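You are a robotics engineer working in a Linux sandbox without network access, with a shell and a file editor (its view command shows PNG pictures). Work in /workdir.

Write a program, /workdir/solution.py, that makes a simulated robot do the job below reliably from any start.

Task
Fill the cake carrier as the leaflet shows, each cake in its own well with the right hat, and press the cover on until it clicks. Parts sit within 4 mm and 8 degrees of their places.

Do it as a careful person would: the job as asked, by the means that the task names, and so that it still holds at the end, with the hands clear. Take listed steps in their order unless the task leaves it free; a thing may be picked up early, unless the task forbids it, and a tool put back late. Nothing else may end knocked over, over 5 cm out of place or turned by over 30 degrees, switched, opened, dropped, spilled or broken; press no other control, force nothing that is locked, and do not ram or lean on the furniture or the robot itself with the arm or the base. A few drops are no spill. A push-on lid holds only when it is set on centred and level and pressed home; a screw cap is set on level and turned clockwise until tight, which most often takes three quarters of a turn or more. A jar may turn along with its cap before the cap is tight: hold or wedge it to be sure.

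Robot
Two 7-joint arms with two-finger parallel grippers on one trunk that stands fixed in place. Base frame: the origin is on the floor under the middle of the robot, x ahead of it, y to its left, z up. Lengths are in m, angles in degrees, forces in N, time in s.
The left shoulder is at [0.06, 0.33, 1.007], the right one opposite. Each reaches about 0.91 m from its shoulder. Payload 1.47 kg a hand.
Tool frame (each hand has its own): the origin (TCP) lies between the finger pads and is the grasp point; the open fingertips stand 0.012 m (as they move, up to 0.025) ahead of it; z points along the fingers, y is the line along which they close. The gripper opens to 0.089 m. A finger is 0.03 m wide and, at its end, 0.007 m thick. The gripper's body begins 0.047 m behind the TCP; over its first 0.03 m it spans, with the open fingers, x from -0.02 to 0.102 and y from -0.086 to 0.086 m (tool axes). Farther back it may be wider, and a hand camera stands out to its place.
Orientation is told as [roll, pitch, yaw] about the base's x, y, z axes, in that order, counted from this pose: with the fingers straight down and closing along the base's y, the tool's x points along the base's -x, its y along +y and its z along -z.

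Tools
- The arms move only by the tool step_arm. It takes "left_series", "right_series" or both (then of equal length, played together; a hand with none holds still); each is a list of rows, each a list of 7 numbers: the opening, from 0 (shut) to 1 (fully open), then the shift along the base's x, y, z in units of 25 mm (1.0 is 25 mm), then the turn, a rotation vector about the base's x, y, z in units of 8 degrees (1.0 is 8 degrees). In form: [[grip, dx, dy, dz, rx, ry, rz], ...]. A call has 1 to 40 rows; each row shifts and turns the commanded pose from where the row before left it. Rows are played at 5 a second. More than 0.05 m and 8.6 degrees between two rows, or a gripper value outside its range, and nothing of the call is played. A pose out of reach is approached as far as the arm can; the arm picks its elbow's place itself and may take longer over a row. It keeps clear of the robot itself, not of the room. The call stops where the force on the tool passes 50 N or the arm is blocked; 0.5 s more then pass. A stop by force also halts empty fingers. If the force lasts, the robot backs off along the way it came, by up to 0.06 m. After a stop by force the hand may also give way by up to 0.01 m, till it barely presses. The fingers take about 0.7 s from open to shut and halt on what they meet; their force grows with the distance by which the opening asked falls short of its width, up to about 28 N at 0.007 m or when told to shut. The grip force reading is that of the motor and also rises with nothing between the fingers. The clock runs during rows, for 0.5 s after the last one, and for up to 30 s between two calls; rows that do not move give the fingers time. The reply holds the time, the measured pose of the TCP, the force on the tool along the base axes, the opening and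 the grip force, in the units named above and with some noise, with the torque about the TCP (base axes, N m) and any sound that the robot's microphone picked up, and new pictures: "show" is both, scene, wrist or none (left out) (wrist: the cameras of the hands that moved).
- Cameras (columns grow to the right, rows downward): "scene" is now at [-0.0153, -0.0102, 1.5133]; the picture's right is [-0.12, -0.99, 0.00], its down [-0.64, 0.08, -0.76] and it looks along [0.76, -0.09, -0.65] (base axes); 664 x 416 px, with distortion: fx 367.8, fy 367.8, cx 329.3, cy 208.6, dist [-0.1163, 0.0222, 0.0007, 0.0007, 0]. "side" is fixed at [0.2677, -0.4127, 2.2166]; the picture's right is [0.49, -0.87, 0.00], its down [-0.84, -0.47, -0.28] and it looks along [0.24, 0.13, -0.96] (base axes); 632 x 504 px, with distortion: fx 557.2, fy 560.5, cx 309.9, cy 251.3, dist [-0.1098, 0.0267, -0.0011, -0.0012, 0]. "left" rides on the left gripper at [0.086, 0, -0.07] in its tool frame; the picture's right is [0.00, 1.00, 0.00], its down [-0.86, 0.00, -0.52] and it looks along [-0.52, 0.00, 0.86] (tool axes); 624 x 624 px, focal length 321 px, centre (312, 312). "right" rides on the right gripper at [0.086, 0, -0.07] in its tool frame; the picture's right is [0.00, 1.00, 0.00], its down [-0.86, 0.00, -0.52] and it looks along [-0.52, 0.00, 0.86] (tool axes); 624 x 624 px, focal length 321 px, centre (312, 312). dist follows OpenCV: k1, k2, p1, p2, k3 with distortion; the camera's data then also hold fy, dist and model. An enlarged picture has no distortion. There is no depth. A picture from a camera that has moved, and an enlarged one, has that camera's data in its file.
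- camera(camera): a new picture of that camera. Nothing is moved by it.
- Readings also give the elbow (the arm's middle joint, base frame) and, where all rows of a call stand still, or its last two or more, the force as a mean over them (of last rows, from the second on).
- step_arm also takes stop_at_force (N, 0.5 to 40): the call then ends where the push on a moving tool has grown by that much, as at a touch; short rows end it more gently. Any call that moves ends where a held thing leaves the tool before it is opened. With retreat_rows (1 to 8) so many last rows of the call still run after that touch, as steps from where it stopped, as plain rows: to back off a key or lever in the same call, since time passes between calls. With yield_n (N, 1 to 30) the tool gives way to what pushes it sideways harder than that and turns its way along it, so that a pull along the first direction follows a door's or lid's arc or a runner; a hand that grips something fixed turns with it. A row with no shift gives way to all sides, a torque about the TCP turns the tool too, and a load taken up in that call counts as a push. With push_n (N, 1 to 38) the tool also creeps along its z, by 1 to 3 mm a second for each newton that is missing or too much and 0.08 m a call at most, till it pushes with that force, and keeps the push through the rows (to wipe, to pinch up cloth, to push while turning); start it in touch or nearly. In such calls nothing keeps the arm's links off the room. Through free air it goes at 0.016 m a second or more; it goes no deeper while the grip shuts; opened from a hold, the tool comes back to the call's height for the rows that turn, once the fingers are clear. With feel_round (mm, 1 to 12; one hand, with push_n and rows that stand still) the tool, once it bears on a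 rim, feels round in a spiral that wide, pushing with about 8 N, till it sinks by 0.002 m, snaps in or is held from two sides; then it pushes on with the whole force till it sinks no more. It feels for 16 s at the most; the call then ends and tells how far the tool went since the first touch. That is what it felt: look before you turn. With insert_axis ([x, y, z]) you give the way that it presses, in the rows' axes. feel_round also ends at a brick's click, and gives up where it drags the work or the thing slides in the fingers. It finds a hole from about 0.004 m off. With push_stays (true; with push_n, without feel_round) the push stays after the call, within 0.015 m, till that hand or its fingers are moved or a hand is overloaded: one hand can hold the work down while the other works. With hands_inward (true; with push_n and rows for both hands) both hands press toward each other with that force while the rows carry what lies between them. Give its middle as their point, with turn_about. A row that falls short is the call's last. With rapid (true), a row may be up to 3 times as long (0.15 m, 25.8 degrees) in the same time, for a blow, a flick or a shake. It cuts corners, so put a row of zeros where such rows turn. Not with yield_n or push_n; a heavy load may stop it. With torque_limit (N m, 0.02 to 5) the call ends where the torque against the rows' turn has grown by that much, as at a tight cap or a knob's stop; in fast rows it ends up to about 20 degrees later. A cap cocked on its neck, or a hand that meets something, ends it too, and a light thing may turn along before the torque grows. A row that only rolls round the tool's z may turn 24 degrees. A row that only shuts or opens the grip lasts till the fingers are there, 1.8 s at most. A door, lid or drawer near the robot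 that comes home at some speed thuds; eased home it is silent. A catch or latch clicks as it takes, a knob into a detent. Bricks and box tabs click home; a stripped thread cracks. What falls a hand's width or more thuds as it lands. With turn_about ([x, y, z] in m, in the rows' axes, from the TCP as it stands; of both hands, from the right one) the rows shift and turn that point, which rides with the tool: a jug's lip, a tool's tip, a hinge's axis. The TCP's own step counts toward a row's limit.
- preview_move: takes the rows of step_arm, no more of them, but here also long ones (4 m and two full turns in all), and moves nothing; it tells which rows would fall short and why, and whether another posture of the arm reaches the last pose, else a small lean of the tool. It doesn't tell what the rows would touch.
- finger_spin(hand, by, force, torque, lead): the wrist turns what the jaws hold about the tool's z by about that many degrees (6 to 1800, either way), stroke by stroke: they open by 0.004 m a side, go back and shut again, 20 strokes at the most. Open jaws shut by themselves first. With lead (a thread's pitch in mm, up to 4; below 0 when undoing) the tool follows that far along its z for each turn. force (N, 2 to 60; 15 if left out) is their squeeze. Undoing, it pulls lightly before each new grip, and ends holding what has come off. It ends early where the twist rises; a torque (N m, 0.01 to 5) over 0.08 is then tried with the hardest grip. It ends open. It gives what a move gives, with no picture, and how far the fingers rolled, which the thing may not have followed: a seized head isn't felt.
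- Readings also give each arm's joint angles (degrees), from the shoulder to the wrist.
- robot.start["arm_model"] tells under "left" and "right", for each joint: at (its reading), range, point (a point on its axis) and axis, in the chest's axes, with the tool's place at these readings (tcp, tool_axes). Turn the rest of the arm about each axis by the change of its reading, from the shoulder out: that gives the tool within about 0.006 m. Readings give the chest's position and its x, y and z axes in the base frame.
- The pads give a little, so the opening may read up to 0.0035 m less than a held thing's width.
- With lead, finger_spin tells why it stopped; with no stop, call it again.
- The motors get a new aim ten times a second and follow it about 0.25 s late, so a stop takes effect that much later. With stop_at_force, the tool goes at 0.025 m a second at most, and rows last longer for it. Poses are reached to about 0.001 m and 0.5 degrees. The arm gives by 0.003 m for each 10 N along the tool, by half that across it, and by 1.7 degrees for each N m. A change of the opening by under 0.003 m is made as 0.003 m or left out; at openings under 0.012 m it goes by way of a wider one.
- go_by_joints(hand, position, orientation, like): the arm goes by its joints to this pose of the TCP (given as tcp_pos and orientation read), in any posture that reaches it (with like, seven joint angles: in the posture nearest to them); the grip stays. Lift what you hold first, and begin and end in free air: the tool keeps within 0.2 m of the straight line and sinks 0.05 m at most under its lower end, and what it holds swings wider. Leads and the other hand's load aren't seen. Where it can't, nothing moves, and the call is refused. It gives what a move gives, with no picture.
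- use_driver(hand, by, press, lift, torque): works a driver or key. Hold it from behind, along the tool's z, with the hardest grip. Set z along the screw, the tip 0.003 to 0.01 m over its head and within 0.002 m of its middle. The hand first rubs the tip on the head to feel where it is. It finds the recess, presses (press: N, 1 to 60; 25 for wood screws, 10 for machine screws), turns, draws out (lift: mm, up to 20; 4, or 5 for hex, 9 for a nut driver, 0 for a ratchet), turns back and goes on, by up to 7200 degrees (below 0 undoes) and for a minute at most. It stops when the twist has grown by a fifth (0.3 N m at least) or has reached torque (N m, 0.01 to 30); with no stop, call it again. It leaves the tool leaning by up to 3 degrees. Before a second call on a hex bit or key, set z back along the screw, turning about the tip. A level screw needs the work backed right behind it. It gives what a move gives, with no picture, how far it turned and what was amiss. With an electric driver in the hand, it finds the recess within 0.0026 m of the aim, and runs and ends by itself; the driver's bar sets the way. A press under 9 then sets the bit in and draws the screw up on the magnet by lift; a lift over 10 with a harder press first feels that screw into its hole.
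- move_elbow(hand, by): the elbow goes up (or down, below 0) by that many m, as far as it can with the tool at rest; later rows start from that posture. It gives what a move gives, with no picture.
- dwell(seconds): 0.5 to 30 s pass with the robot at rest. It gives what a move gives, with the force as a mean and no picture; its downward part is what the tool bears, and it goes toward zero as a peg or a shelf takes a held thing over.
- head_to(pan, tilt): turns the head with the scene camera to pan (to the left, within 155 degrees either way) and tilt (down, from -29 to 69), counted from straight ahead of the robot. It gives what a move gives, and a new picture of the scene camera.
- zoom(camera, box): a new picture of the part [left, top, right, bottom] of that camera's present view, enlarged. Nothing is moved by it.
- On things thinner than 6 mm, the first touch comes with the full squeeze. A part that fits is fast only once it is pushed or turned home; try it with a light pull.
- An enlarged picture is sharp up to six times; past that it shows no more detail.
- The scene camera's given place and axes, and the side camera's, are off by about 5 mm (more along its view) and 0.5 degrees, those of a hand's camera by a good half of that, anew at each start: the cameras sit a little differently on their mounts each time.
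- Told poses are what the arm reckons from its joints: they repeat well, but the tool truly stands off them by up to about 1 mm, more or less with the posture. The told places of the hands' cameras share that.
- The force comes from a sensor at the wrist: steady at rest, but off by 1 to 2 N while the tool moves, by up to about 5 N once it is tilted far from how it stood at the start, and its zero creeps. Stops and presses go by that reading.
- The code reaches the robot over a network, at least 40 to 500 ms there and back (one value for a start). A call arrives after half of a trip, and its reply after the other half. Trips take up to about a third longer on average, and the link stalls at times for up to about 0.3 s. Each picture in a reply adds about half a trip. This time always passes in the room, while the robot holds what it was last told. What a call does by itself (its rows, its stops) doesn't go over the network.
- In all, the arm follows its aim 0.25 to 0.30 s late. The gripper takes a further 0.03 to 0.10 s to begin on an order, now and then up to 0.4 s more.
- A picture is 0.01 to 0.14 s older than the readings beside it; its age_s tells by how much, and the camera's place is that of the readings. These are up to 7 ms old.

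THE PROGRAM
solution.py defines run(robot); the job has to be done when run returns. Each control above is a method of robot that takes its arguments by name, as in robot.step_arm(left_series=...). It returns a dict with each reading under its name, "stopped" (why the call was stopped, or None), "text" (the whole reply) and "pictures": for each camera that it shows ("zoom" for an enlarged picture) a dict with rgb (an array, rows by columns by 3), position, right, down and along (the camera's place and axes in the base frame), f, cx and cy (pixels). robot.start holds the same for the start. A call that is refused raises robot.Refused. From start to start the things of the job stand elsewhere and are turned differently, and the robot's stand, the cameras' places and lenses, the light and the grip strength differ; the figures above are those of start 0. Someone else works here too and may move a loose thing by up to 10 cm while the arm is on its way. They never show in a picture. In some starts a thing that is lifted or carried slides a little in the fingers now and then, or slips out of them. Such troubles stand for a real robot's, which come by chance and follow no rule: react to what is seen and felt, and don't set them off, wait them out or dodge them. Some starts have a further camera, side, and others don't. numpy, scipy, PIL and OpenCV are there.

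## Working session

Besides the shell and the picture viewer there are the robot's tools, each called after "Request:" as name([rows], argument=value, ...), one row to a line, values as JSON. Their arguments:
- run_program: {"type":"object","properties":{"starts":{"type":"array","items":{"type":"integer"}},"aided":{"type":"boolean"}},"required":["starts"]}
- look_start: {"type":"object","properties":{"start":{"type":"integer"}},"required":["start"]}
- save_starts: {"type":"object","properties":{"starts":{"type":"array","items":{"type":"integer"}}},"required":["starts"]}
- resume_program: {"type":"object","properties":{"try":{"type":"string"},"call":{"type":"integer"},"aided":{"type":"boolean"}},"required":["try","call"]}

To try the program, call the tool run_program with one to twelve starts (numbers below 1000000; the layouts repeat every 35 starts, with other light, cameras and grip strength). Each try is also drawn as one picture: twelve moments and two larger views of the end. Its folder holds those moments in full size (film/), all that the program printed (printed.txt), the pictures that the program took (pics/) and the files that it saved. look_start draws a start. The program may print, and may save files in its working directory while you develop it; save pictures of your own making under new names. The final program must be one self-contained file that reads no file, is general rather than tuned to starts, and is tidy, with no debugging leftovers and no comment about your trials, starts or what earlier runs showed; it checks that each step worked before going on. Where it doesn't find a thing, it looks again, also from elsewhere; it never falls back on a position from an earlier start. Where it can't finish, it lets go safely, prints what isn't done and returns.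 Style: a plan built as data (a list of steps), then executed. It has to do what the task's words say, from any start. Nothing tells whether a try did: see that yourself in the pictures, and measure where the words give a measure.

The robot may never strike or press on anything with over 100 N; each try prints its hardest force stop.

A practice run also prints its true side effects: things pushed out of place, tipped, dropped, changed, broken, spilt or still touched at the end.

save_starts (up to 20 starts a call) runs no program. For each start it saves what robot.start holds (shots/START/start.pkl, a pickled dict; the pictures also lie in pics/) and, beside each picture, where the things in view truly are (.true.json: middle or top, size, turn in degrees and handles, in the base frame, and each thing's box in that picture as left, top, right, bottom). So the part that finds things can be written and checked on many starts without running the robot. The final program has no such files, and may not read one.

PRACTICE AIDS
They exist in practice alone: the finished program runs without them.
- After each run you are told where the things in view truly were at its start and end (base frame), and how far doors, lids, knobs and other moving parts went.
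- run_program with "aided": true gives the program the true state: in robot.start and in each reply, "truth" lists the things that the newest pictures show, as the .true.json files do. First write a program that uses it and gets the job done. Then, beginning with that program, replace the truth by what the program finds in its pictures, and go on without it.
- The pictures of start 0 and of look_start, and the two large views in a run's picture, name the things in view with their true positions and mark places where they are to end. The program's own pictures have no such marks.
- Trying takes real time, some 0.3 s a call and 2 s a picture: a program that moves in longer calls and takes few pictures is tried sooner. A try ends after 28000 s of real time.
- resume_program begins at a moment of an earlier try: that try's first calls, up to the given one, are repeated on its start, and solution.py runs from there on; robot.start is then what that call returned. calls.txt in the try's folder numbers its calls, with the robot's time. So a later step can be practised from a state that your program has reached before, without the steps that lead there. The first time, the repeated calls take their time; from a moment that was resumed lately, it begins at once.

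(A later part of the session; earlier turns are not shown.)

```bash
cd /workdir && cat src/d_arm.py
```

```text
# ---------------------------------------------------------------- the robot's body and its motion

FULL_WIDTH = 0.0888
CAMERA_AT = np.array([0.086, 0.0, -0.07])
CAMERA_LEAN = 31.0
PADS_SEEN_OFF = np.array([0.00125, 0.0, -0.00205])


class Trouble(Exception):
    """A step went wrong and is worth another try."""


def tip_ahead(width):
    """How far the fingertips stand ahead of the TCP."""
    return np.sqrt(0.055 ** 2 - (width / 2 - 0.009) ** 2) - 0.030


@functools.cache
def hand_balls(width):
    """The gripper and its camera as balls (x, y, z, radius) in the tool frame."""
    tip, half = tip_ahead(width), width / 2
    tips = [(x, half + y, tip - 0.0015, 0.0015) for x in (-0.0135, 0.0135) for y in (0.0015, 0.0055)]
    pads = [(x, half + 0.0035, tip - back, 0.0035) for x in (-0.0115, 0, 0.0115) for back in (0.0035, 0.012)]
    shanks = [(x, half + 0.006, tip - back, 0.006) for x in (-0.009, 0.009) for back in (0.023, 0.035)]
    side = np.array(tips + pads + shanks + [
        (0, half + 0.014, tip - 0.048, 0.017), (0, half + 0.026, tip - 0.063, 0.019),
        (0, half / 2 + 0.031, tip / 2 - 0.077, 0.02), (0, 0.017, -0.067, 0.024),
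        (0, 0.024, -0.095, 0.032), (0.086, 0.007, -0.076, 0.027), (0, 0.04, -0.17, 0.02)])
    middle = [(0.05, 0, -0.092, 0.019), (0, 0, -0.125, 0.044), (0, 0, -0.16, 0.044), (-0.04, 0, -0.1, 0.017)]
    back_box = [(-0.053, y, z, 0.004) for y in (-0.012, 0, 0.012) for z in (-0.085, -0.1, -0.115)]
    return np.vstack([side, side * (1, -1, 1, 1), middle, back_box])


def carried(pose, balls):
    return np.c_[apply(pose, balls[:, :3]), balls[:, 3]]


class Solids:
    """Obstacles, each a box (pose, half sides) padded by a radius."""

    def __init__(self, boxes):
        poses, halves, pads = zip(*boxes)
        self.into, self.half, self.pad = inverse(np.array(poses)), np.array(halves, float), np.array(pads)

    def distances(self, points, which=slice(None)):
        into = self.into[which].astype(np.float32)
        local = points.astype(np.float32) @ into[:, :3, :3].reshape(-1, 3).T + into[:, :3, 3].ravel()
        out = np.abs(local).reshape(len(points), -1, 3) - self.half[which].astype(np.float32)
        x, y, z = out[..., 0], out[..., 1], out[..., 2]
        beyond = np.sqrt(np.maximum(x, 0) ** 2 + np.maximum(y, 0) ** 2 + np.maximum(z, 0) ** 2)
        return beyond + np.minimum(np.maximum(np.maximum(x, y), z), 0) - self.pad[which]

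    def gap(self, points, radii):
        """The least clearance, up to 0.05, of each of n sets of balls (n x k x 3)."""
        middles = points.mean(0)
        spread = norm(points - middles).max(0) + radii
        near = self.distances(middles) - spread[:, None] < 0.05
        gaps = np.full(len(points), 0.05)
        balls = near.any(1)
        if balls.any():
            each = self.distances(points[:, balls].reshape(-1, 3), near.any(0)).min(1)
            gaps = np.minimum(gaps, (each.reshape(len(points), -1) - radii[balls]).min(1))
        return gaps


def spins(axis, angles):
    return Rotation.from_rotvec(np.outer(angles, axis)).as_matrix()


class Arm:
    """Kinematics of one arm; joint angles are in radians."""

    UPPER = np.array([0.0525, 0, 0.293])
    FORE = np.array([-0.0775, 0, 0.3425])
    HAND = np.array([-0.076, 0, 0.2468])
    FLIP = np.diag([-1.0, -1.0, 1.0])
    LINKS = [("shoulder", [(0, 0, -0.19, 0.055), (0, 0, -0.1, 0.055)]),
             ("upper", [(0, 0.085, 0, 0.055), (0, 0.08, 0.1, 0.055), (0, 0, 0.17, 0.055)]),
             ("elbow", [(0, 0, 0, 0.055), (0, 0.09, 0, 0.052), (-0.0775, 0.085, 0.06, 0.052),
                        (-0.0775, 0, 0.08, 0.05), (-0.0775, 0, 0.17, 0.05)]),
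             ("fore", [(0, 0.04, -0.13, 0.045), (0, 0.075, -0.07, 0.04), (0, 0.075, 0, 0.045)]),
             ("wrist", [(0, 0, 0, 0.047), (-0.076, 0, -0.025, 0.047), (-0.076, 0, 0.02, 0.045),
                        (-0.076, 0, 0.07, 0.043)])]
    RADII = np.array([ball[3] for _, balls in LINKS for ball in balls])

    def __init__(self, start, name):
        model = start["arm_model"][name]
        self.name, self.side = name, 1 if name == "left" else -1
        self.limits = np.radians(np.array(model["range"]) + (6, -6))
        self.limits[1, 0] = np.radians(-62)
        self.shoulder = np.array(start["chest position"]) + model["point"][0]

    def frames(self, q):
        """Axes and origin of each link for a stack of postures."""
        k, n = -self.side, len(q)
        shoulder = np.tile(self.shoulder, (n, 1))
        upper = spins(Z, k * q[:, 0]) @ spins(Y, q[:, 1])
        rolled = upper @ spins(Z, k * q[:, 2])
        elbow_at, elbow = shoulder + rolled @ self.UPPER, rolled @ spins(Y, q[:, 3])
        wrist_at, fore = elbow_at + elbow @ self.FORE, elbow @ spins(Z, k * q[:, 4])
        wrist = fore @ spins(Y, q[:, 5])
        return {"shoulder": (np.tile(np.eye(3), (n, 1, 1)), shoulder), "upper": (upper, shoulder),
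                "elbow": (elbow, elbow_at), "fore": (fore, wrist_at), "wrist": (wrist, wrist_at),
                "tool": (wrist @ spins(Z, k * q[:, 6]) @ self.FLIP, wrist_at + wrist @ self.HAND)}

    def tool_pose(self, q):
        axes, origin = self.frames(q[None])["tool"]
        return frame(axes[0], origin[0])

    def solve(self, pose):
        """The postures that reach a pose, for each of a fine row of angles of the last joint."""
        k = -self.side
        q7 = np.radians(np.arange(-168, 169, 2.0))
        wrist = pose[:3, :3] @ self.FLIP @ spins(Z, -k * q7)
        span = pose[:3, 3] - wrist @ self.HAND - self.shoulder
        a, b = norm(self.UPPER), norm(self.FORE)
        cos_bend = (norm(span) ** 2 - a * a - b * b) / (2 * a * b)
        fits = np.abs(cos_bend) < 0.99
        if not fits.any():
            return np.zeros((0, 7))
        q7, wrist, span = q7[fits], wrist[fits], unit(span[fits])
        q4 = np.arccos(cos_bend[fits]) + np.arctan2(*self.UPPER[::2]) - np.arctan2(*self.FORE[::2])
        bend = spins(Y, q4)
        own_span, own_fore = unit(self.UPPER + bend @ self.FORE), bend[:, :, 2]
        along = (own_span * own_fore).sum(1)
        own_out = own_fore - along[:, None] * own_span
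        lean = (wrist[:, :, 1] * span).sum(1)
        across = wrist[:, :, 1] - lean[:, None] * span + 1e-12
        cos_swivel = -along * lean / (norm(own_out) * norm(across))
        sin_swivel = np.sqrt(np.clip(1 - cos_swivel ** 2, 0, 1))
        own = np.stack([own_span, unit(own_out), np.cross(own_span, unit(own_out))], -2)
        found = []
        for sign in (1, -1):
            out = cos_swivel[:, None] * unit(across) + sign * sin_swivel[:, None] * np.cross(span, unit(across))
            rolled = np.stack([span, out, np.cross(span, out)], -1) @ own
            rest = np.swapaxes(rolled @ bend, 1, 2) @ wrist
            q5, q6 = np.arctan2(-rest[:, 0, 1], rest[:, 1, 1]), np.arctan2(-rest[:, 2, 0], rest[:, 2, 2])
            for way in (1, -1):
                q1 = np.arctan2(way * rolled[:, 1, 2], way * rolled[:, 0, 2])
                q2 = way * np.arccos(np.clip(rolled[:, 2, 2], -1, 1))
                q3 = np.arctan2(way * rolled[:, 2, 1], -way * rolled[:, 2, 0])
                found.append(np.stack([k * q1, q2, k * q3, q4, k * q5, q6, q7], 1)[sin_swivel > 0])
        q = np.vstack(found)
        return q[((q > self.limits[:, 0]) & (q < self.limits[:, 1])).all(1)]

    def strain(self, q):
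        """How awkward postures are: twisted, near a limit or near a singularity."""
        spare = np.minimum(q - self.limits[:, 0], self.limits[:, 1] - q)
        return (q ** 2 @ (0.25, 0.05, 0.4, 0, 0.12, 0, 0.03) + np.exp(-spare / 0.1).sum(1)
                + 0.5 * np.exp(-(q[:, 5] / 0.2) ** 2) + np.exp(-(q[:, 3] - 0.5) / 0.15))

    def balls(self, q, tool_balls):
        frames = self.frames(q)
        parts = [(name, np.array(balls)[:, :3] * (1, self.side, 1)) for name, balls in self.LINKS]
        points = [at @ np.swapaxes(frames[name][0], 1, 2) + frames[name][1][:, None]
                  for name, at in parts + [("tool", tool_balls[:, :3])]]
        return np.concatenate(points, 1), np.concatenate([self.RADII, tool_balls[:, 3]])

    def gap(self, q, tool_balls, solids, bare=False):
        """The clearance of each posture from itself and from the obstacles; bare leaves the tool out of the latter."""
        points, radii = self.balls(q, tool_balls)
        moving = slice(2, len(self.RADII) if bare else None)
        gaps = solids.gap(points[:, moving], radii[moving] + 0.012)
        for inner, outer, margin in ((slice(0, 5), slice(10, None), 0.025), (slice(5, 11), slice(17, None), 0.01)):
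            apart = norm(points[:, inner, None] - points[:, None, outer]) - radii[inner, None] - radii[outer]
            gaps = np.minimum(gaps, apart.min((1, 2)) - margin)
        return gaps

    def posture(self, pose, tool_balls, solids, near=None, pull=0.1, bare=False):
        """The easiest free posture for a pose and its cost, which is infinite where there is none."""
        q = self.solve(pose)
        cost = self.strain(q) + (0 if near is None else pull * ((q - near) ** 2).sum(1))
        order = np.argsort(cost)
        for batch in (order[:12], order[12::3]):
            if len(batch):
                gaps = self.gap(q[batch], tool_balls, solids, bare)
                if gaps.max() > 0:
                    total = np.where(gaps > 0, cost[batch] + 0.5 * np.exp(-np.abs(gaps) / 0.015), np.inf)
                    return q[batch[total.argmin()]], total.min()
        return None, np.inf

    def route(self, start, goal, tool_balls, solids, ease=0.0):
        """Postures that lead to the goal along straight, free lines in joint space; the margin is eased if need be."""
        ends = np.minimum(self.gap(np.array([start, goal]), tool_balls, solids), 0.004) - 0.002

        def free(a, b):
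            steps = np.linspace(a, b, int(np.abs(b - a).max() / 0.05) + 3)
            least = (ends + 0.04 * np.abs(steps[:, None] - (start, goal)).max(2)).min(1)
            return (self.gap(steps, tool_balls, solids) > np.minimum(least, 0.002) - ease).all()

        if free(start, goal):
            return [goal]
        chance = np.random.default_rng(0)
        from_start, from_goal = [], []
        for spread in np.linspace(0.1, 0.9, 300):
            via = start + chance.uniform() * (goal - start) + chance.normal(0, spread, 7) - 0.2 * np.eye(7)[1]
            via = np.clip(via, *self.limits.T)
            if self.gap(via[None], tool_balls, solids)[0] < 0.005 - ease:
                continue
            first, last = free(start, via), free(via, goal)
            if first and last:
                return [via, goal]
            pairs = [(via, b) for b in from_goal[-4:] if first] + [(a, via) for a in from_start[-4:] if last]
            for a, b in pairs:
                if free(a, b):
                    return [a, b, goal]
            from_start += [via] * int(first)
            from_goal += [via] * int(last)
        if ease < 0.01:
            return self.route(start, goal, tool_balls, solids, ease + 0.004)
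        raise Trouble(f"no free way for the {self.name} arm")


class Hand(Arm):
    """One arm with its gripper and its camera, as it is driven."""

    def __init__(self, robot, name):
        super().__init__(robot.start, name)
        self.robot, self.reply = robot, robot.start
        self.aim, self.opening = self.pose, FULL_WIDTH
        self.gains = np.ones(3, np.float32)
        self.mount = self.told_mount = inverse(self.pose) @ View(robot.start["pictures"][name], self.gains).pose
        self.home = self.joints

    def read(self, what):
        return np.array(self.reply[f"{self.name}_{what}"], float)

    @property
    def pose(self):
        axes = Rotation.from_euler("xyz", self.read("orientation"), degrees=True).as_matrix()
        return frame(axes, self.read("tcp_pos")) @ FINGERS_DOWN

    @property
    def joints(self):
        return np.radians(self.read("joint angles"))

    @property
    def parked(self):
        return norm(self.pose[:3, 3] - self.tool_pose(self.home)[:3, 3]) < 0.015

    def go(self, q, splits=4):
        """Go to a posture by the joints, in halves where the way is bent or is refused."""
        pose, half_way = self.tool_pose(q), (self.joints + q) / 2
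        sag = self.tool_pose(half_way)[:3, 3] - (pose[:3, 3] + self.pose[:3, 3]) / 2
        if not splits or (norm(sag) < 0.08 and sag[2] > -0.03):
            angles = Rotation.from_matrix((pose @ FINGERS_DOWN)[:3, :3]).as_euler("xyz", degrees=True)
            try:
                self.reply = self.robot.go_by_joints(hand=self.name, position=pose[:3, 3].tolist(),
                                                     orientation=angles.tolist(), like=np.degrees(q).tolist())
            except self.robot.Refused as why:
                if not splits:
                    raise Trouble(f"the {self.name} arm refused a move: {why}")
            else:
                self.aim = self.pose if self.reply["stopped"] else pose
                if self.reply["stopped"]:
                    raise Trouble(f"the {self.name} arm stopped: {self.reply['stopped']}")
                return
        self.go(half_way, splits - 1)
        self.go(q, splits - 1)

    def line(self, pose, stride=0.02, rest=0, **options):
        """Move straight to a pose; tells whether the hand got there without a stop."""
        way = pose[:3, 3] - self.aim[:3, 3]
        twist = Rotation.from_matrix(pose[:3, :3] @ self.aim[:3, :3].T).as_rotvec(degrees=True)
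        count = int(np.clip(np.ceil(max(norm(way) / stride, norm(twist) / 5)), 1, 40 - rest))
        grip = float(np.clip(self.opening / FULL_WIDTH, 0, 1))
        rows = [[grip, *(way / count / 0.025).tolist(), *(twist / count / 8).tolist()]] * count
        self.reply = self.robot.step_arm(**{f"{self.name}_series": rows + [[grip] + [0.0] * 6] * rest}, **options)
        self.aim = self.pose if self.reply["stopped"] else pose
        return not self.reply["stopped"]

    def lower(self, pose, force):
        """Go down to a pose, slowly for the last stretch; gives the height at which a touch ended that."""
        if self.line(shift(z=0.03) @ pose, 0.005, rest=1, stop_at_force=force + 1):
            self.aim = self.pose
            self.line(pose, 0.0015, rest=1, stop_at_force=force)
        return self.pose[2, 3] - pose[2, 3]

    def lift(self, pose):
        """Withdraw to a pose, also if a load stirs in the fingers on the way."""
        for _ in range(4):
            if self.line(pose, 0.01):
                break

    def grip(self, opening):
        if opening != self.opening:
            self.opening = opening
            self.line(self.aim, rest=2)

    def view(self, picture):
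        """A picture of this hand's camera, with the gripper masked out."""
        view = View(picture, self.gains)
        view.tool = view.pose @ inverse(self.told_mount)
        view.pose = view.tool @ self.mount
        half = self.read("width") / 2
        tip = tip_ahead(2 * half)
        pad = grid((-0.017, 0.017), (half - 0.001, half + 0.014), (tip + 0.001, tip - 0.05))
        knuckle = np.vstack([grid((-0.017, 0.022), (half + 0.001, half + 0.03), tip - 0.037),
                             grid((-0.017, 0.022), (0.012, 0.1), -0.058)])
        body = grid((-0.03, 0.027), (-0.1, 0.1), (-0.046, -0.06))
        for part in (pad, pad * (1, -1, 1), knuckle, knuckle * (1, -1, 1), body):
            view.hide(apply(view.tool, part))
        return view

    def picture(self):
        self.line(self.aim, show="wrist")
        return self.reply["pictures"][self.name]

    def zoom(self, point, radius):
        self.line(self.aim)
        lens = self.robot.start["pictures"][self.name]
        local = apply(inverse(self.pose @ self.mount), [point])[0]
        centre, scale = np.array([lens["cx"], lens["cy"]]), lens["f"] / local[2]
        half = min(radius * scale, centre.min())
        middle = np.clip(centre + local[:2] * scale, half, 2 * centre - half)
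        box = np.r_[middle - half, middle + half].tolist()
        return self.view(self.robot.zoom(camera=self.name, box=box)["pictures"]["zoom"])

    def calibrate(self, pictures):
        """Take the colour balance from the table and the camera's true place from the open fingers' outlines."""
        self.gains = np.mean([wood_gains(picture) for picture in pictures], 0)
        views = [View(picture, self.gains) for picture in pictures]
        for view in views:
            view.pose = self.told_mount
        half, tip = self.read("width") / 2, tip_ahead(self.read("width"))
        pad = np.array([(-0.015, 0, -0.034), (-0.015, 0, -0.0015), (-0.0135, 0, 0), (0.0135, 0, 0),
                        (0.015, 0.002, -0.0004), (0.015, 0.0072, -0.0004), (0.015, 0.0072, -0.016)])
        edges = [Edge("dark", (pad + (0, half, tip)) * (1, side, 1) + PADS_SEEN_OFF) for side in (1, -1)]
        seen, _ = fit(views, edges, np.eye(4), (0.004,) * 3 + (0.3,) * 3, (0.01, 0.006, 0.003, 0.0015, 0.001))
        self.mount = inverse(seen) @ self.told_mount


def camera_pose(place, yaw, lean):
    """The tool pose that has the camera at a place, looking lean degrees off straight down towards yaw."""
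    return shift(*place) @ tool(yaw, CAMERA_LEAN + lean) @ shift(*-CAMERA_AT)
```

```bash
cd /workdir && cat src/f_job.py
```

```text
# ---------------------------------------------------------------- the job

# Where the cameras survey the table from: the hand, the place along the table and the lean. The first two are homes.
STATIONS = (("right", -0.42, 12), ("left", 0.38, 0), ("left", 0.1, 15), ("right", -0.17, -5))
# The least share of its edges by which a thing counts as found, and by which a known one counts as still there.
SEEN = {"base": 0.35, "insert": 0.35, "cover": 0.3, "block": 0.3, "sheet": 0.2, "leaflet": 0.3, "cake": 0.5, "hat": 0.5}
SEEN_AGAIN = 0.35
TOUCH = {"insert": 6, "cover": 6, "cake": 3, "hat": 2.5}
# For each kind on its seat: the height that the fingers stay above, how far it may sink, and the hovering height.
SEATING = {"insert": (0.022, 0, 0.08), "cake": (0.023, 0, 0.08), "hat": (0.0505, 0.008, 0.08), "cover": (0, 0, 0.115)}
IN_HAND_SLACK = (0.004, 0.0005, 0.004, 1.5, 8, 1.5)
# Ways in which a thing may have swung or slid in the fingers.
SWAYS = [np.eye(4), shift(z=0.006), shift(x=-0.006)]
SWAYS += [turn(axis, way * degrees) for degrees in range(6, 31, 6) for axis in (X, Y) for way in (1, -1)]
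SEATED_SLACK = (0.004, 0.004, 0.001, 1, 1, 1)
ELBOW_ROOM = 0.14
# So many tries in a row may bring the job no further before it is given up.
TRIES = 6


@dataclass(eq=False)
class Step:
    """A part to be set on its seat, which is given in the frame of an earlier step's part."""
    kind: str
    colour: str = ""
    host: "Step" = None
    seat: np.ndarray = None
    thing: Thing = None

    def __str__(self):
        return f"{self.colour} {self.kind}".strip()

    @property
    def place(self):
        deck, sink, rise = SEATING[self.kind]
        return Place(self.host.thing.pose @ self.seat, TABLE_Z + deck, sink, self.host.thing, rise)


def make_plan(base, recipe, left, right):
    """The leaflet's steps; far wells come first, so that no hand reaches over what is already in place."""
    wells = apply(base.pose, WELLS)
    first = Step("base", thing=base)
    insert = Step("insert", host=first, seat=shift(z=FLOOR))
    cakes = [Step("cake", flavour, insert, shift(*well)) for well, (flavour, _) in zip(WELLS, recipe)]
    hats = [Step("hat", colour, cake, shift(z=CAKE_TOP)) for cake, (_, colour) in zip(cakes, recipe)]
    return [first, insert, *(cakes[i] for i in np.argsort(-norm(wells - left))),
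            *(hats[i] for i in np.argsort(-norm(wells - right))), Step("cover", host=first, seat=shift(z=FLOOR))]


@dataclass
class Load:
    """What a hand holds, and where it came from."""
    hand: Hand
    thing: Thing
    grip: Grip
    origin: Place


class Job:
    def __init__(self, robot):
        self.robot = robot
        self.hands = {name: Hand(robot, name) for name in ("left", "right")}
        self.room = Room(None, list(self.hands.values()))
        self.plan, self.views, self.earlier, self.load = [], [], [], None
        self.chance = np.random.default_rng(0)

    # ---- moving about

    def swing(self, hand, posture, opening):
        """Bring an arm to a posture through free air; the fingers close before it and open after it."""
        hand.grip(min(hand.opening, opening))
        balls, thing = hand_balls(hand.opening), None
        if self.load and self.load.hand is hand:
            thing, grip = self.load.thing, self.load.grip
            balls = np.vstack([hand_balls(grip.width), carried(inverse(grip.pose), thing.balls())])
        solids = Solids(self.room.boxes(hand, 0.055, 0.025) + self.room.others(thing))
        for via in hand.route(hand.joints, posture, balls, solids):
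            hand.go(via)
        hand.grip(opening)

    def park(self, hand):
        if not hand.parked:
            self.swing(hand, hand.home, FULL_WIDTH)

    def travel(self, hand, posture, opening=FULL_WIDTH):
        self.park(self.room.partner(hand))
        self.swing(hand, posture, opening)

    # ---- looking

    def inspect(self, point, radius, distance=0.25, leans=(0, 15, 30)):
        hand, posture = self.room.viewpoint(point, distance, leans)
        if posture is None:
            return None
        self.travel(hand, posture)
        return hand.zoom(point, radius)

    def sees(self, view, thing, slack=None):
        """Measure a known thing anew, with what may lie before it masked out; tells whether it is there."""
        whole = view.open.copy()
        for other in self.room.things:
            opaque = not other.shape.turns or (self.load and other is self.load.thing and other.kind != "cover")
            if other is not thing and opaque and other.middle[2] > thing.middle[2] - 0.005:
                view.hide(other.hull())
        before = thing.pose
        seen = thing.measure([view], slack) > SEEN_AGAIN
        view.open = whole
        thing.pose = thing.pose if seen else before
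        return seen

    def close_up(self, hand, thing):
        return hand.zoom(thing.middle, norm(thing.hull() - thing.middle).max() + 0.015)

    def find_table(self):
        picture = self.robot.start["pictures"]["scene"]
        for pan, down in ((0, 45), (-15, 50), (15, 40), (0, 55)):
            table, score = find_table(View(picture, wood_gains(picture)))
            if score > 0.4:
                return table
            picture = self.robot.head_to(pan=pan, tilt=down)["pictures"]["scene"]
        raise Trouble("the table is not to be seen")

    def overview(self):
        """Pictures of the whole table, from a little elsewhere each time."""
        room, pictures = self.room, []
        room.table = self.find_table() if room.table is None else room.table
        self.earlier, room.things = (self.loose() + self.earlier)[:40], []
        for k, (name, y, lean) in enumerate(STATIONS):
            hand, at = self.hands[name], np.array([0.15, y, 0.47])
            if self.views and k > 1:
                at += self.chance.uniform((-0.06, -0.12, -0.03), (0.06, 0.08, 0.03))
            at = np.maximum(apply(room.table, [at])[0], (0.42, -9, 0))
            poses = [camera_pose(at, heading(room.table[:, 0]) + aside, lean) for aside in (0, 12, -12)]
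            options = [hand.posture(pose, hand_balls(FULL_WIDTH), Solids(room.boxes(hand))) for pose in poses]
            posture = min(options, key=lambda option: option[1])[0]
            if posture is not None:
                self.travel(hand, posture)
                hand.home = posture if k < 2 else hand.home
                pictures.append((hand, hand.picture()))
        if not self.views:
            for name, hand in self.hands.items():
                hand.calibrate([self.robot.start["pictures"][name]] + [one for h, one in pictures if h is hand])
        self.views = [hand.view(picture) for hand, picture in pictures]

    def guesses(self, kind, colour, count):
        """Where things of a kind may be: as all pictures show it, as it was before, and as single pictures show it."""
        area = apply(self.room.table, [[0.3, 0, 0]])[0], (0.4, 0.66)
        yield from find(self.views, kind, colour, *area, count)
        if not SHAPES[kind](colour).turns:
            yield from (Thing(kind, colour, one.pose) for one in self.earlier if (one.kind, one.colour) == (kind, colour))
            singles = [one for view in self.views for one in find([view], kind, colour, *area, count + 2)]
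            yield from sorted(singles, key=lambda one: -one.share)

    def search(self, kind, colour="", count=1):
        """Add so many loose things of a kind to the room; small ones that look doubtful get a closer look."""
        found, tried = [], []
        known = [thing for thing in self.room.things if (thing.kind, thing.colour) == (kind, colour)]

        def apart(thing, others, distance):
            return all(norm(thing.middle - other.middle) > distance for other in others)

        for guess in self.guesses(kind, colour, count + len(known)):
            if not apart(guess, known + found + tried, 0.03):
                continue
            tried.append(guess)
            closer = [guess]
            if kind == "hat" or (kind == "cake" and (guess.share < 0.7 or tilt(guess.pose) > 12)):
                view = self.inspect(guess.middle, 0.085)
                closer = find([view], kind, colour, guess.middle, (0.045, 0.045), 2) if view else []
            for thing in closer:
                if len(found) < count and thing.share > SEEN[kind] and apart(thing, known + found, 0.02):
                    self.room.things.append(thing)
                    found.append(thing)
            if len(found) == count or len(tried) == count + 6:
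                break
        return found

    def require(self, kind, colour="", count=1):
        found = self.search(kind, colour, count)
        if len(found) < count:
            raise Trouble(f"no {Thing(kind, colour)} is to be seen")
        return found[0]

    def read_recipe(self, leaflet):
        plan_at = (leaflet.pose @ LEAFLET_PLAN)[:3, 3]
        for distance in (0.35, 0.28, 0.42):
            view = self.inspect(plan_at, 0.1, distance, (40, 25))
            recipe = read_leaflet(view, leaflet) if view else None
            if recipe:
                return recipe
        raise Trouble("the leaflet cannot be read")

    def survey(self):
        """Find everything, make the plan if there is none yet, and check the steps that count as done."""
        self.overview()
        base, leaflet = self.require("base"), self.require("leaflet")
        self.require("cover")
        self.search("block")
        self.search("sheet")
        for view in self.views:
            view.hide(apply(leaflet.pose @ LEAFLET_SHEET, grid((-0.21, 0.21), (0.015, 0.297), 0)))
        if not self.plan:
            shoulders = (hand.shoulder for hand in self.hands.values())
            self.plan = make_plan(base, self.read_recipe(leaflet), *shoulders)
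        self.plan[0].thing = align(base, self.plan[0].thing.pose)
        self.review()
        wanted = [(step.kind, step.colour) for step in self.plan[:-1] if not step.thing]
        for part in dict.fromkeys(wanted):
            self.require(*part, wanted.count(part))

    def review(self):
        """Look into the carrier from above; a step whose part isn't on its seat counts as open again."""
        base, done = self.plan[0].thing, [step for step in self.plan[1:] if step.thing]
        for step in done:
            step.thing.pose = step.place.pose
            self.room.things += [step.thing] * (step.thing not in self.room.things)
        view = self.inspect(base.middle, 0.17, 0.28)
        if not view or not self.sees(view, base):
            raise Trouble("the base is not where it was")
        for step in done:
            if not (step.host.thing and self.seated(step, view)):
                self.room.things.remove(step.thing)
                step.thing = None

    def seated(self, step, view):
        thing, seat = step.thing, step.place.pose
        thing.pose = seat
        fine = self.sees(view, thing, SEATED_SLACK if thing.kind == "cake" else None)
        off = thing.pose[:3, 3] - seat[:3, 3]
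        fine = fine and norm(off[:2]) < 0.004 and abs(off[2]) < 0.005 and tilt(thing.pose) < 8
        if fine:
            thing.pose = planar(*thing.pose[:2, 3], heading(thing.pose[:, 0]), seat[2, 3])
        return fine

    # ---- handling

    def pick(self, thing, goal):
        """Take a thing up; gives where to put it: at the goal, or at a spot from which it can be taken there."""
        for _ in range(5):
            _, rough, place = self.room.transfer(thing, goal)
            if not rough:
                self.make_room(thing)
                continue
            hand, grip = rough.hand, rough.grip
            self.room.tried.append(rough)
            self.travel(hand, rough.posture, grip.approach)
            if not self.sees(self.close_up(hand, thing), thing):
                raise Trouble(f"the {thing} is not where it was")
            origin = Place(thing.pose, sink=0.002)
            fine = self.room.reach(hand, thing, grip, Place(thing.pose), False, rough.pose)
            if fine.cost == np.inf or norm(fine.pose[:3, 3] - rough.pose[:3, 3]) > 0.012:
                continue
            above = shift(z=origin.rise) @ fine.pose
            hand.line(above)
            if hand.lower(fine.pose, max(TOUCH[thing.kind], 3)) > 0.003:
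                hand.lift(above)
                continue
            hand.grip(grip.squeeze)
            self.load = Load(hand, thing, grip, origin)
            if not self.holding() or abs(hand.read("width") - grip.width) > 0.004:
                self.release(above)
                raise Trouble(f"the grip on the {thing} missed")
            hand.lift(above)
            return place
        raise Trouble(f"there is no way to take the {thing}")

    def set_aside(self, thing):
        self.release(self.set_down(self.pick(thing, None)))

    def make_room(self, thing):
        """Set aside the nearest loose part that may be keeping the hands from a thing."""
        self.room.kept_free = [(shift(*thing.middle), (0, 0, 0), ELBOW_ROOM)]
        apart = {other: Solids(other.boxes()).distances(thing.middle[None]).min()
                 for other in self.loose() if other is not thing and other.kind in GRIPS}
        for other in sorted(apart, key=apart.get):
            if apart[other] < ELBOW_ROOM and self.room.transfer(other, None)[1]:
                return self.set_aside(other)
        raise Trouble(f"there is no way to take the {thing}")

    def holding(self):
        hand, grip = self.load.hand, self.load.grip

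        def felt():
            return hand.read("width") > max(grip.squeeze + 0.0004, 0.0015) and hand.read("finger_force") > 1

        if not felt():
            hand.line(hand.aim, rest=3)
        return felt()

    def check_hold(self):
        if not self.holding():
            raise Trouble(f"the {self.load.thing} slipped out of the fingers")

    def release(self, above):
        hand, grip = self.load.hand, self.load.grip
        self.load = None
        hand.grip(grip.release)
        hand.lift(above)

    def measure_hold(self):
        """See how the held thing really lies in the fingers."""
        load = self.load
        thing = load.thing
        thing.pose = load.hand.pose @ inverse(load.grip.pose)
        view = self.close_up(load.hand, thing)
        self.check_hold()
        across = load.grip.pose[:3, 1]
        squashed = frame(np.eye(3) - thing.shape.squash * np.outer(across, across))
        pinch, fits = shift(z=tip_ahead(load.grip.width) - 0.005), []
        for sway in SWAYS:
            pose = view.tool @ pinch @ sway @ inverse(load.grip.pose @ pinch) @ squashed
            for reach in (0.008, 0.003):
                pose, share = fit([view], thing.shape.edges, pose, IN_HAND_SLACK, np.geomspace(reach, 0.001, 4),
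                                  view.tool[:3, :3])
            fits.append((share + 0.05 * (not fits), pose))
            if share > 0.6:
                break
        share, pose = max(fits, key=lambda one: one[0])
        if share > SEEN_AGAIN:
            thing.pose, thing.share = pose @ inverse(squashed), share
            load.grip = replace(load.grip, pose=inverse(thing.pose) @ view.tool)
        return share > SEEN_AGAIN

    def set_down(self, place):
        """Lower the held thing onto a place, or onto the seat of a step; gives the pose to withdraw to."""
        load, step = self.load, place if isinstance(place, Step) else None
        hand, thing = load.hand, load.thing
        place = step.place if step else place
        rough = None
        for _ in range(5):
            self.check_hold()
            if not rough:
                rough = self.room.reach(hand, thing, load.grip, place, True)
                if rough.cost == np.inf:
                    break
                self.travel(hand, rough.posture, hand.opening)
            if not self.measure_hold() and step:
                raise Trouble(f"the {thing} is not to be seen in the fingers")
            if step:
                self.check_host(hand, place.host)
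                place = step.place
            fine = self.room.reach(hand, thing, load.grip, place, True, rough.pose)
            if fine.cost == np.inf:
                rough = None
                continue
            above = shift(z=place.rise) @ fine.pose
            hand.line(above)
            short = hand.lower(fine.pose, TOUCH[thing.kind])
            self.check_hold()
            if short < 0.004:
                thing.pose = place.pose
                return above
            hand.lift(above)
        raise Trouble(f"the {thing} does not go into its place")

    def check_host(self, hand, host):
        """Measure what the held thing is to be set on; the other hand looks where the insert hides the base."""
        if self.load.thing.kind == "insert":
            twin = Thing(host.kind, pose=host.pose)
            there = self.sees(self.close_up(self.room.partner(hand), twin), twin)
            there = there and norm(twin.middle - host.middle) < 0.008 and angle(twin.pose, host.pose) < 3
        else:
            there = self.sees(self.close_up(hand, host), host, LEVEL_SLACK)
        if not there:
            raise Trouble(f"the {host} is not where it was")

    def press(self):
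        """Press the held cover down until it clicks."""
        hand = self.load.hand
        for force in (30, 36, 40):
            hand.line(shift(z=-0.045) @ hand.aim, 0.002, stop_at_force=force)
            if "snap" in hand.reply["text"]:
                return True
        return False

    def clear(self, step, thing):
        """Set aside the small things that lie where the step's part is to go, or that it would shut in."""
        coming = Thing(step.kind, step.colour, step.place.pose)
        for other in self.loose():
            if other is not thing and not other.shape.turns and self.room.hampers(coming, other):
                self.room.kept_free = [(shift(*self.plan[0].thing.middle), (0, 0, 0), 0.18)]
                self.set_aside(other)
        self.room.kept_free = []

    def loose(self):
        placed = [step.thing for step in self.plan]
        return [thing for thing in self.room.things if thing not in placed]

    def do(self, step):
        choice = [thing for thing in self.loose() if (thing.kind, thing.colour) == (step.kind, step.colour)]
        thing = min(choice, key=lambda one: self.room.transfer(one, step.place)[0]) if choice[1:] else choice[0]
        self.clear(step, thing)
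        for _ in range(3):
            goal = step.place
            place = self.pick(thing, goal)
            if place is goal:
                break
            self.release(self.set_down(place))
        else:
            raise Trouble(f"no grip takes the {thing} to its place")
        hand, above = self.load.hand, self.set_down(step)
        clicked = step.kind != "cover" or self.press()
        self.release(above)
        step.thing = thing
        if not clicked or not self.seated(step, self.close_up(hand, thing)):
            step.thing = None
            raise Trouble(f"the {thing} does not sit right")
        self.room.tried, self.room.kept_free = [], []

    def check_cover(self):
        """Glance at the loose cover: it is tall enough to be in the arms' way if it has been moved."""
        for cover in (thing for thing in self.loose() if thing.kind == "cover"):
            hand = min(self.hands.values(), key=lambda one: norm(one.tool_pose(one.home)[:3, 3] - cover.middle))
            self.park(hand)
            if not self.sees(self.close_up(hand, cover), cover):
                raise Trouble("the cover is not where it was")

    def undone(self):
        return [step for step in self.plan if not step.thing]

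    def work(self):
        self.survey()
        for step in self.undone():
            if step.kind == "cover":
                self.review()
                if self.undone() != [step]:
                    raise Trouble(f"the {self.undone()[0]} has left its place")
            self.do(step)
            self.check_cover()

    def let_go(self):
        """Put down what is held, where it came from or wherever there is room, and bring both arms home."""
        if self.load and self.holding():
            load = self.load
            places = [load.origin] + self.room.spots(load.thing, load.origin.pose[:3, 3])[:300]
            places = (place for place in places
                      if self.room.reach(load.hand, load.thing, load.grip, place, True).cost < np.inf)
            for place in itertools.islice(places, 3):
                try:
                    self.release(self.set_down(place))
                    break
                except Trouble as trouble:
                    print(trouble)
        if self.load:
            hand = self.load.hand
            above = shift(z=max(TABLE_Z + 0.12 - hand.pose[2, 3], 0)) @ hand.pose
            if self.holding():
                hand.line(shift(z=-0.25) @ hand.pose, 0.002, stop_at_force=3)
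            self.release(above)
        for hand in sorted(self.hands.values(), key=lambda hand: hand.parked):
            self.park(hand)


def align(thing, like):
    """The thing, told by the one of its equivalent poses that is nearest to an earlier one."""
    poses = thing.pose @ symmetries(thing.shape.turns)
    thing.pose = poses[angle(poses, like).argmin()]
    return thing


def run(robot):
    job, fewest, tries = Job(robot), np.inf, 0
    while fewest and tries < TRIES:
        for task in (job.work, job.let_go):
            try:
                task()
            except Trouble as trouble:
                print(trouble)
        tries += 1
        if job.plan and len(job.undone()) < fewest:
            fewest, tries = len(job.undone()), 0
    if fewest:
        print("Not in place:", ", ".join(map(str, job.undone())) or "everything")
    else:
        print("The carrier is filled and its cover has clicked home.")
```

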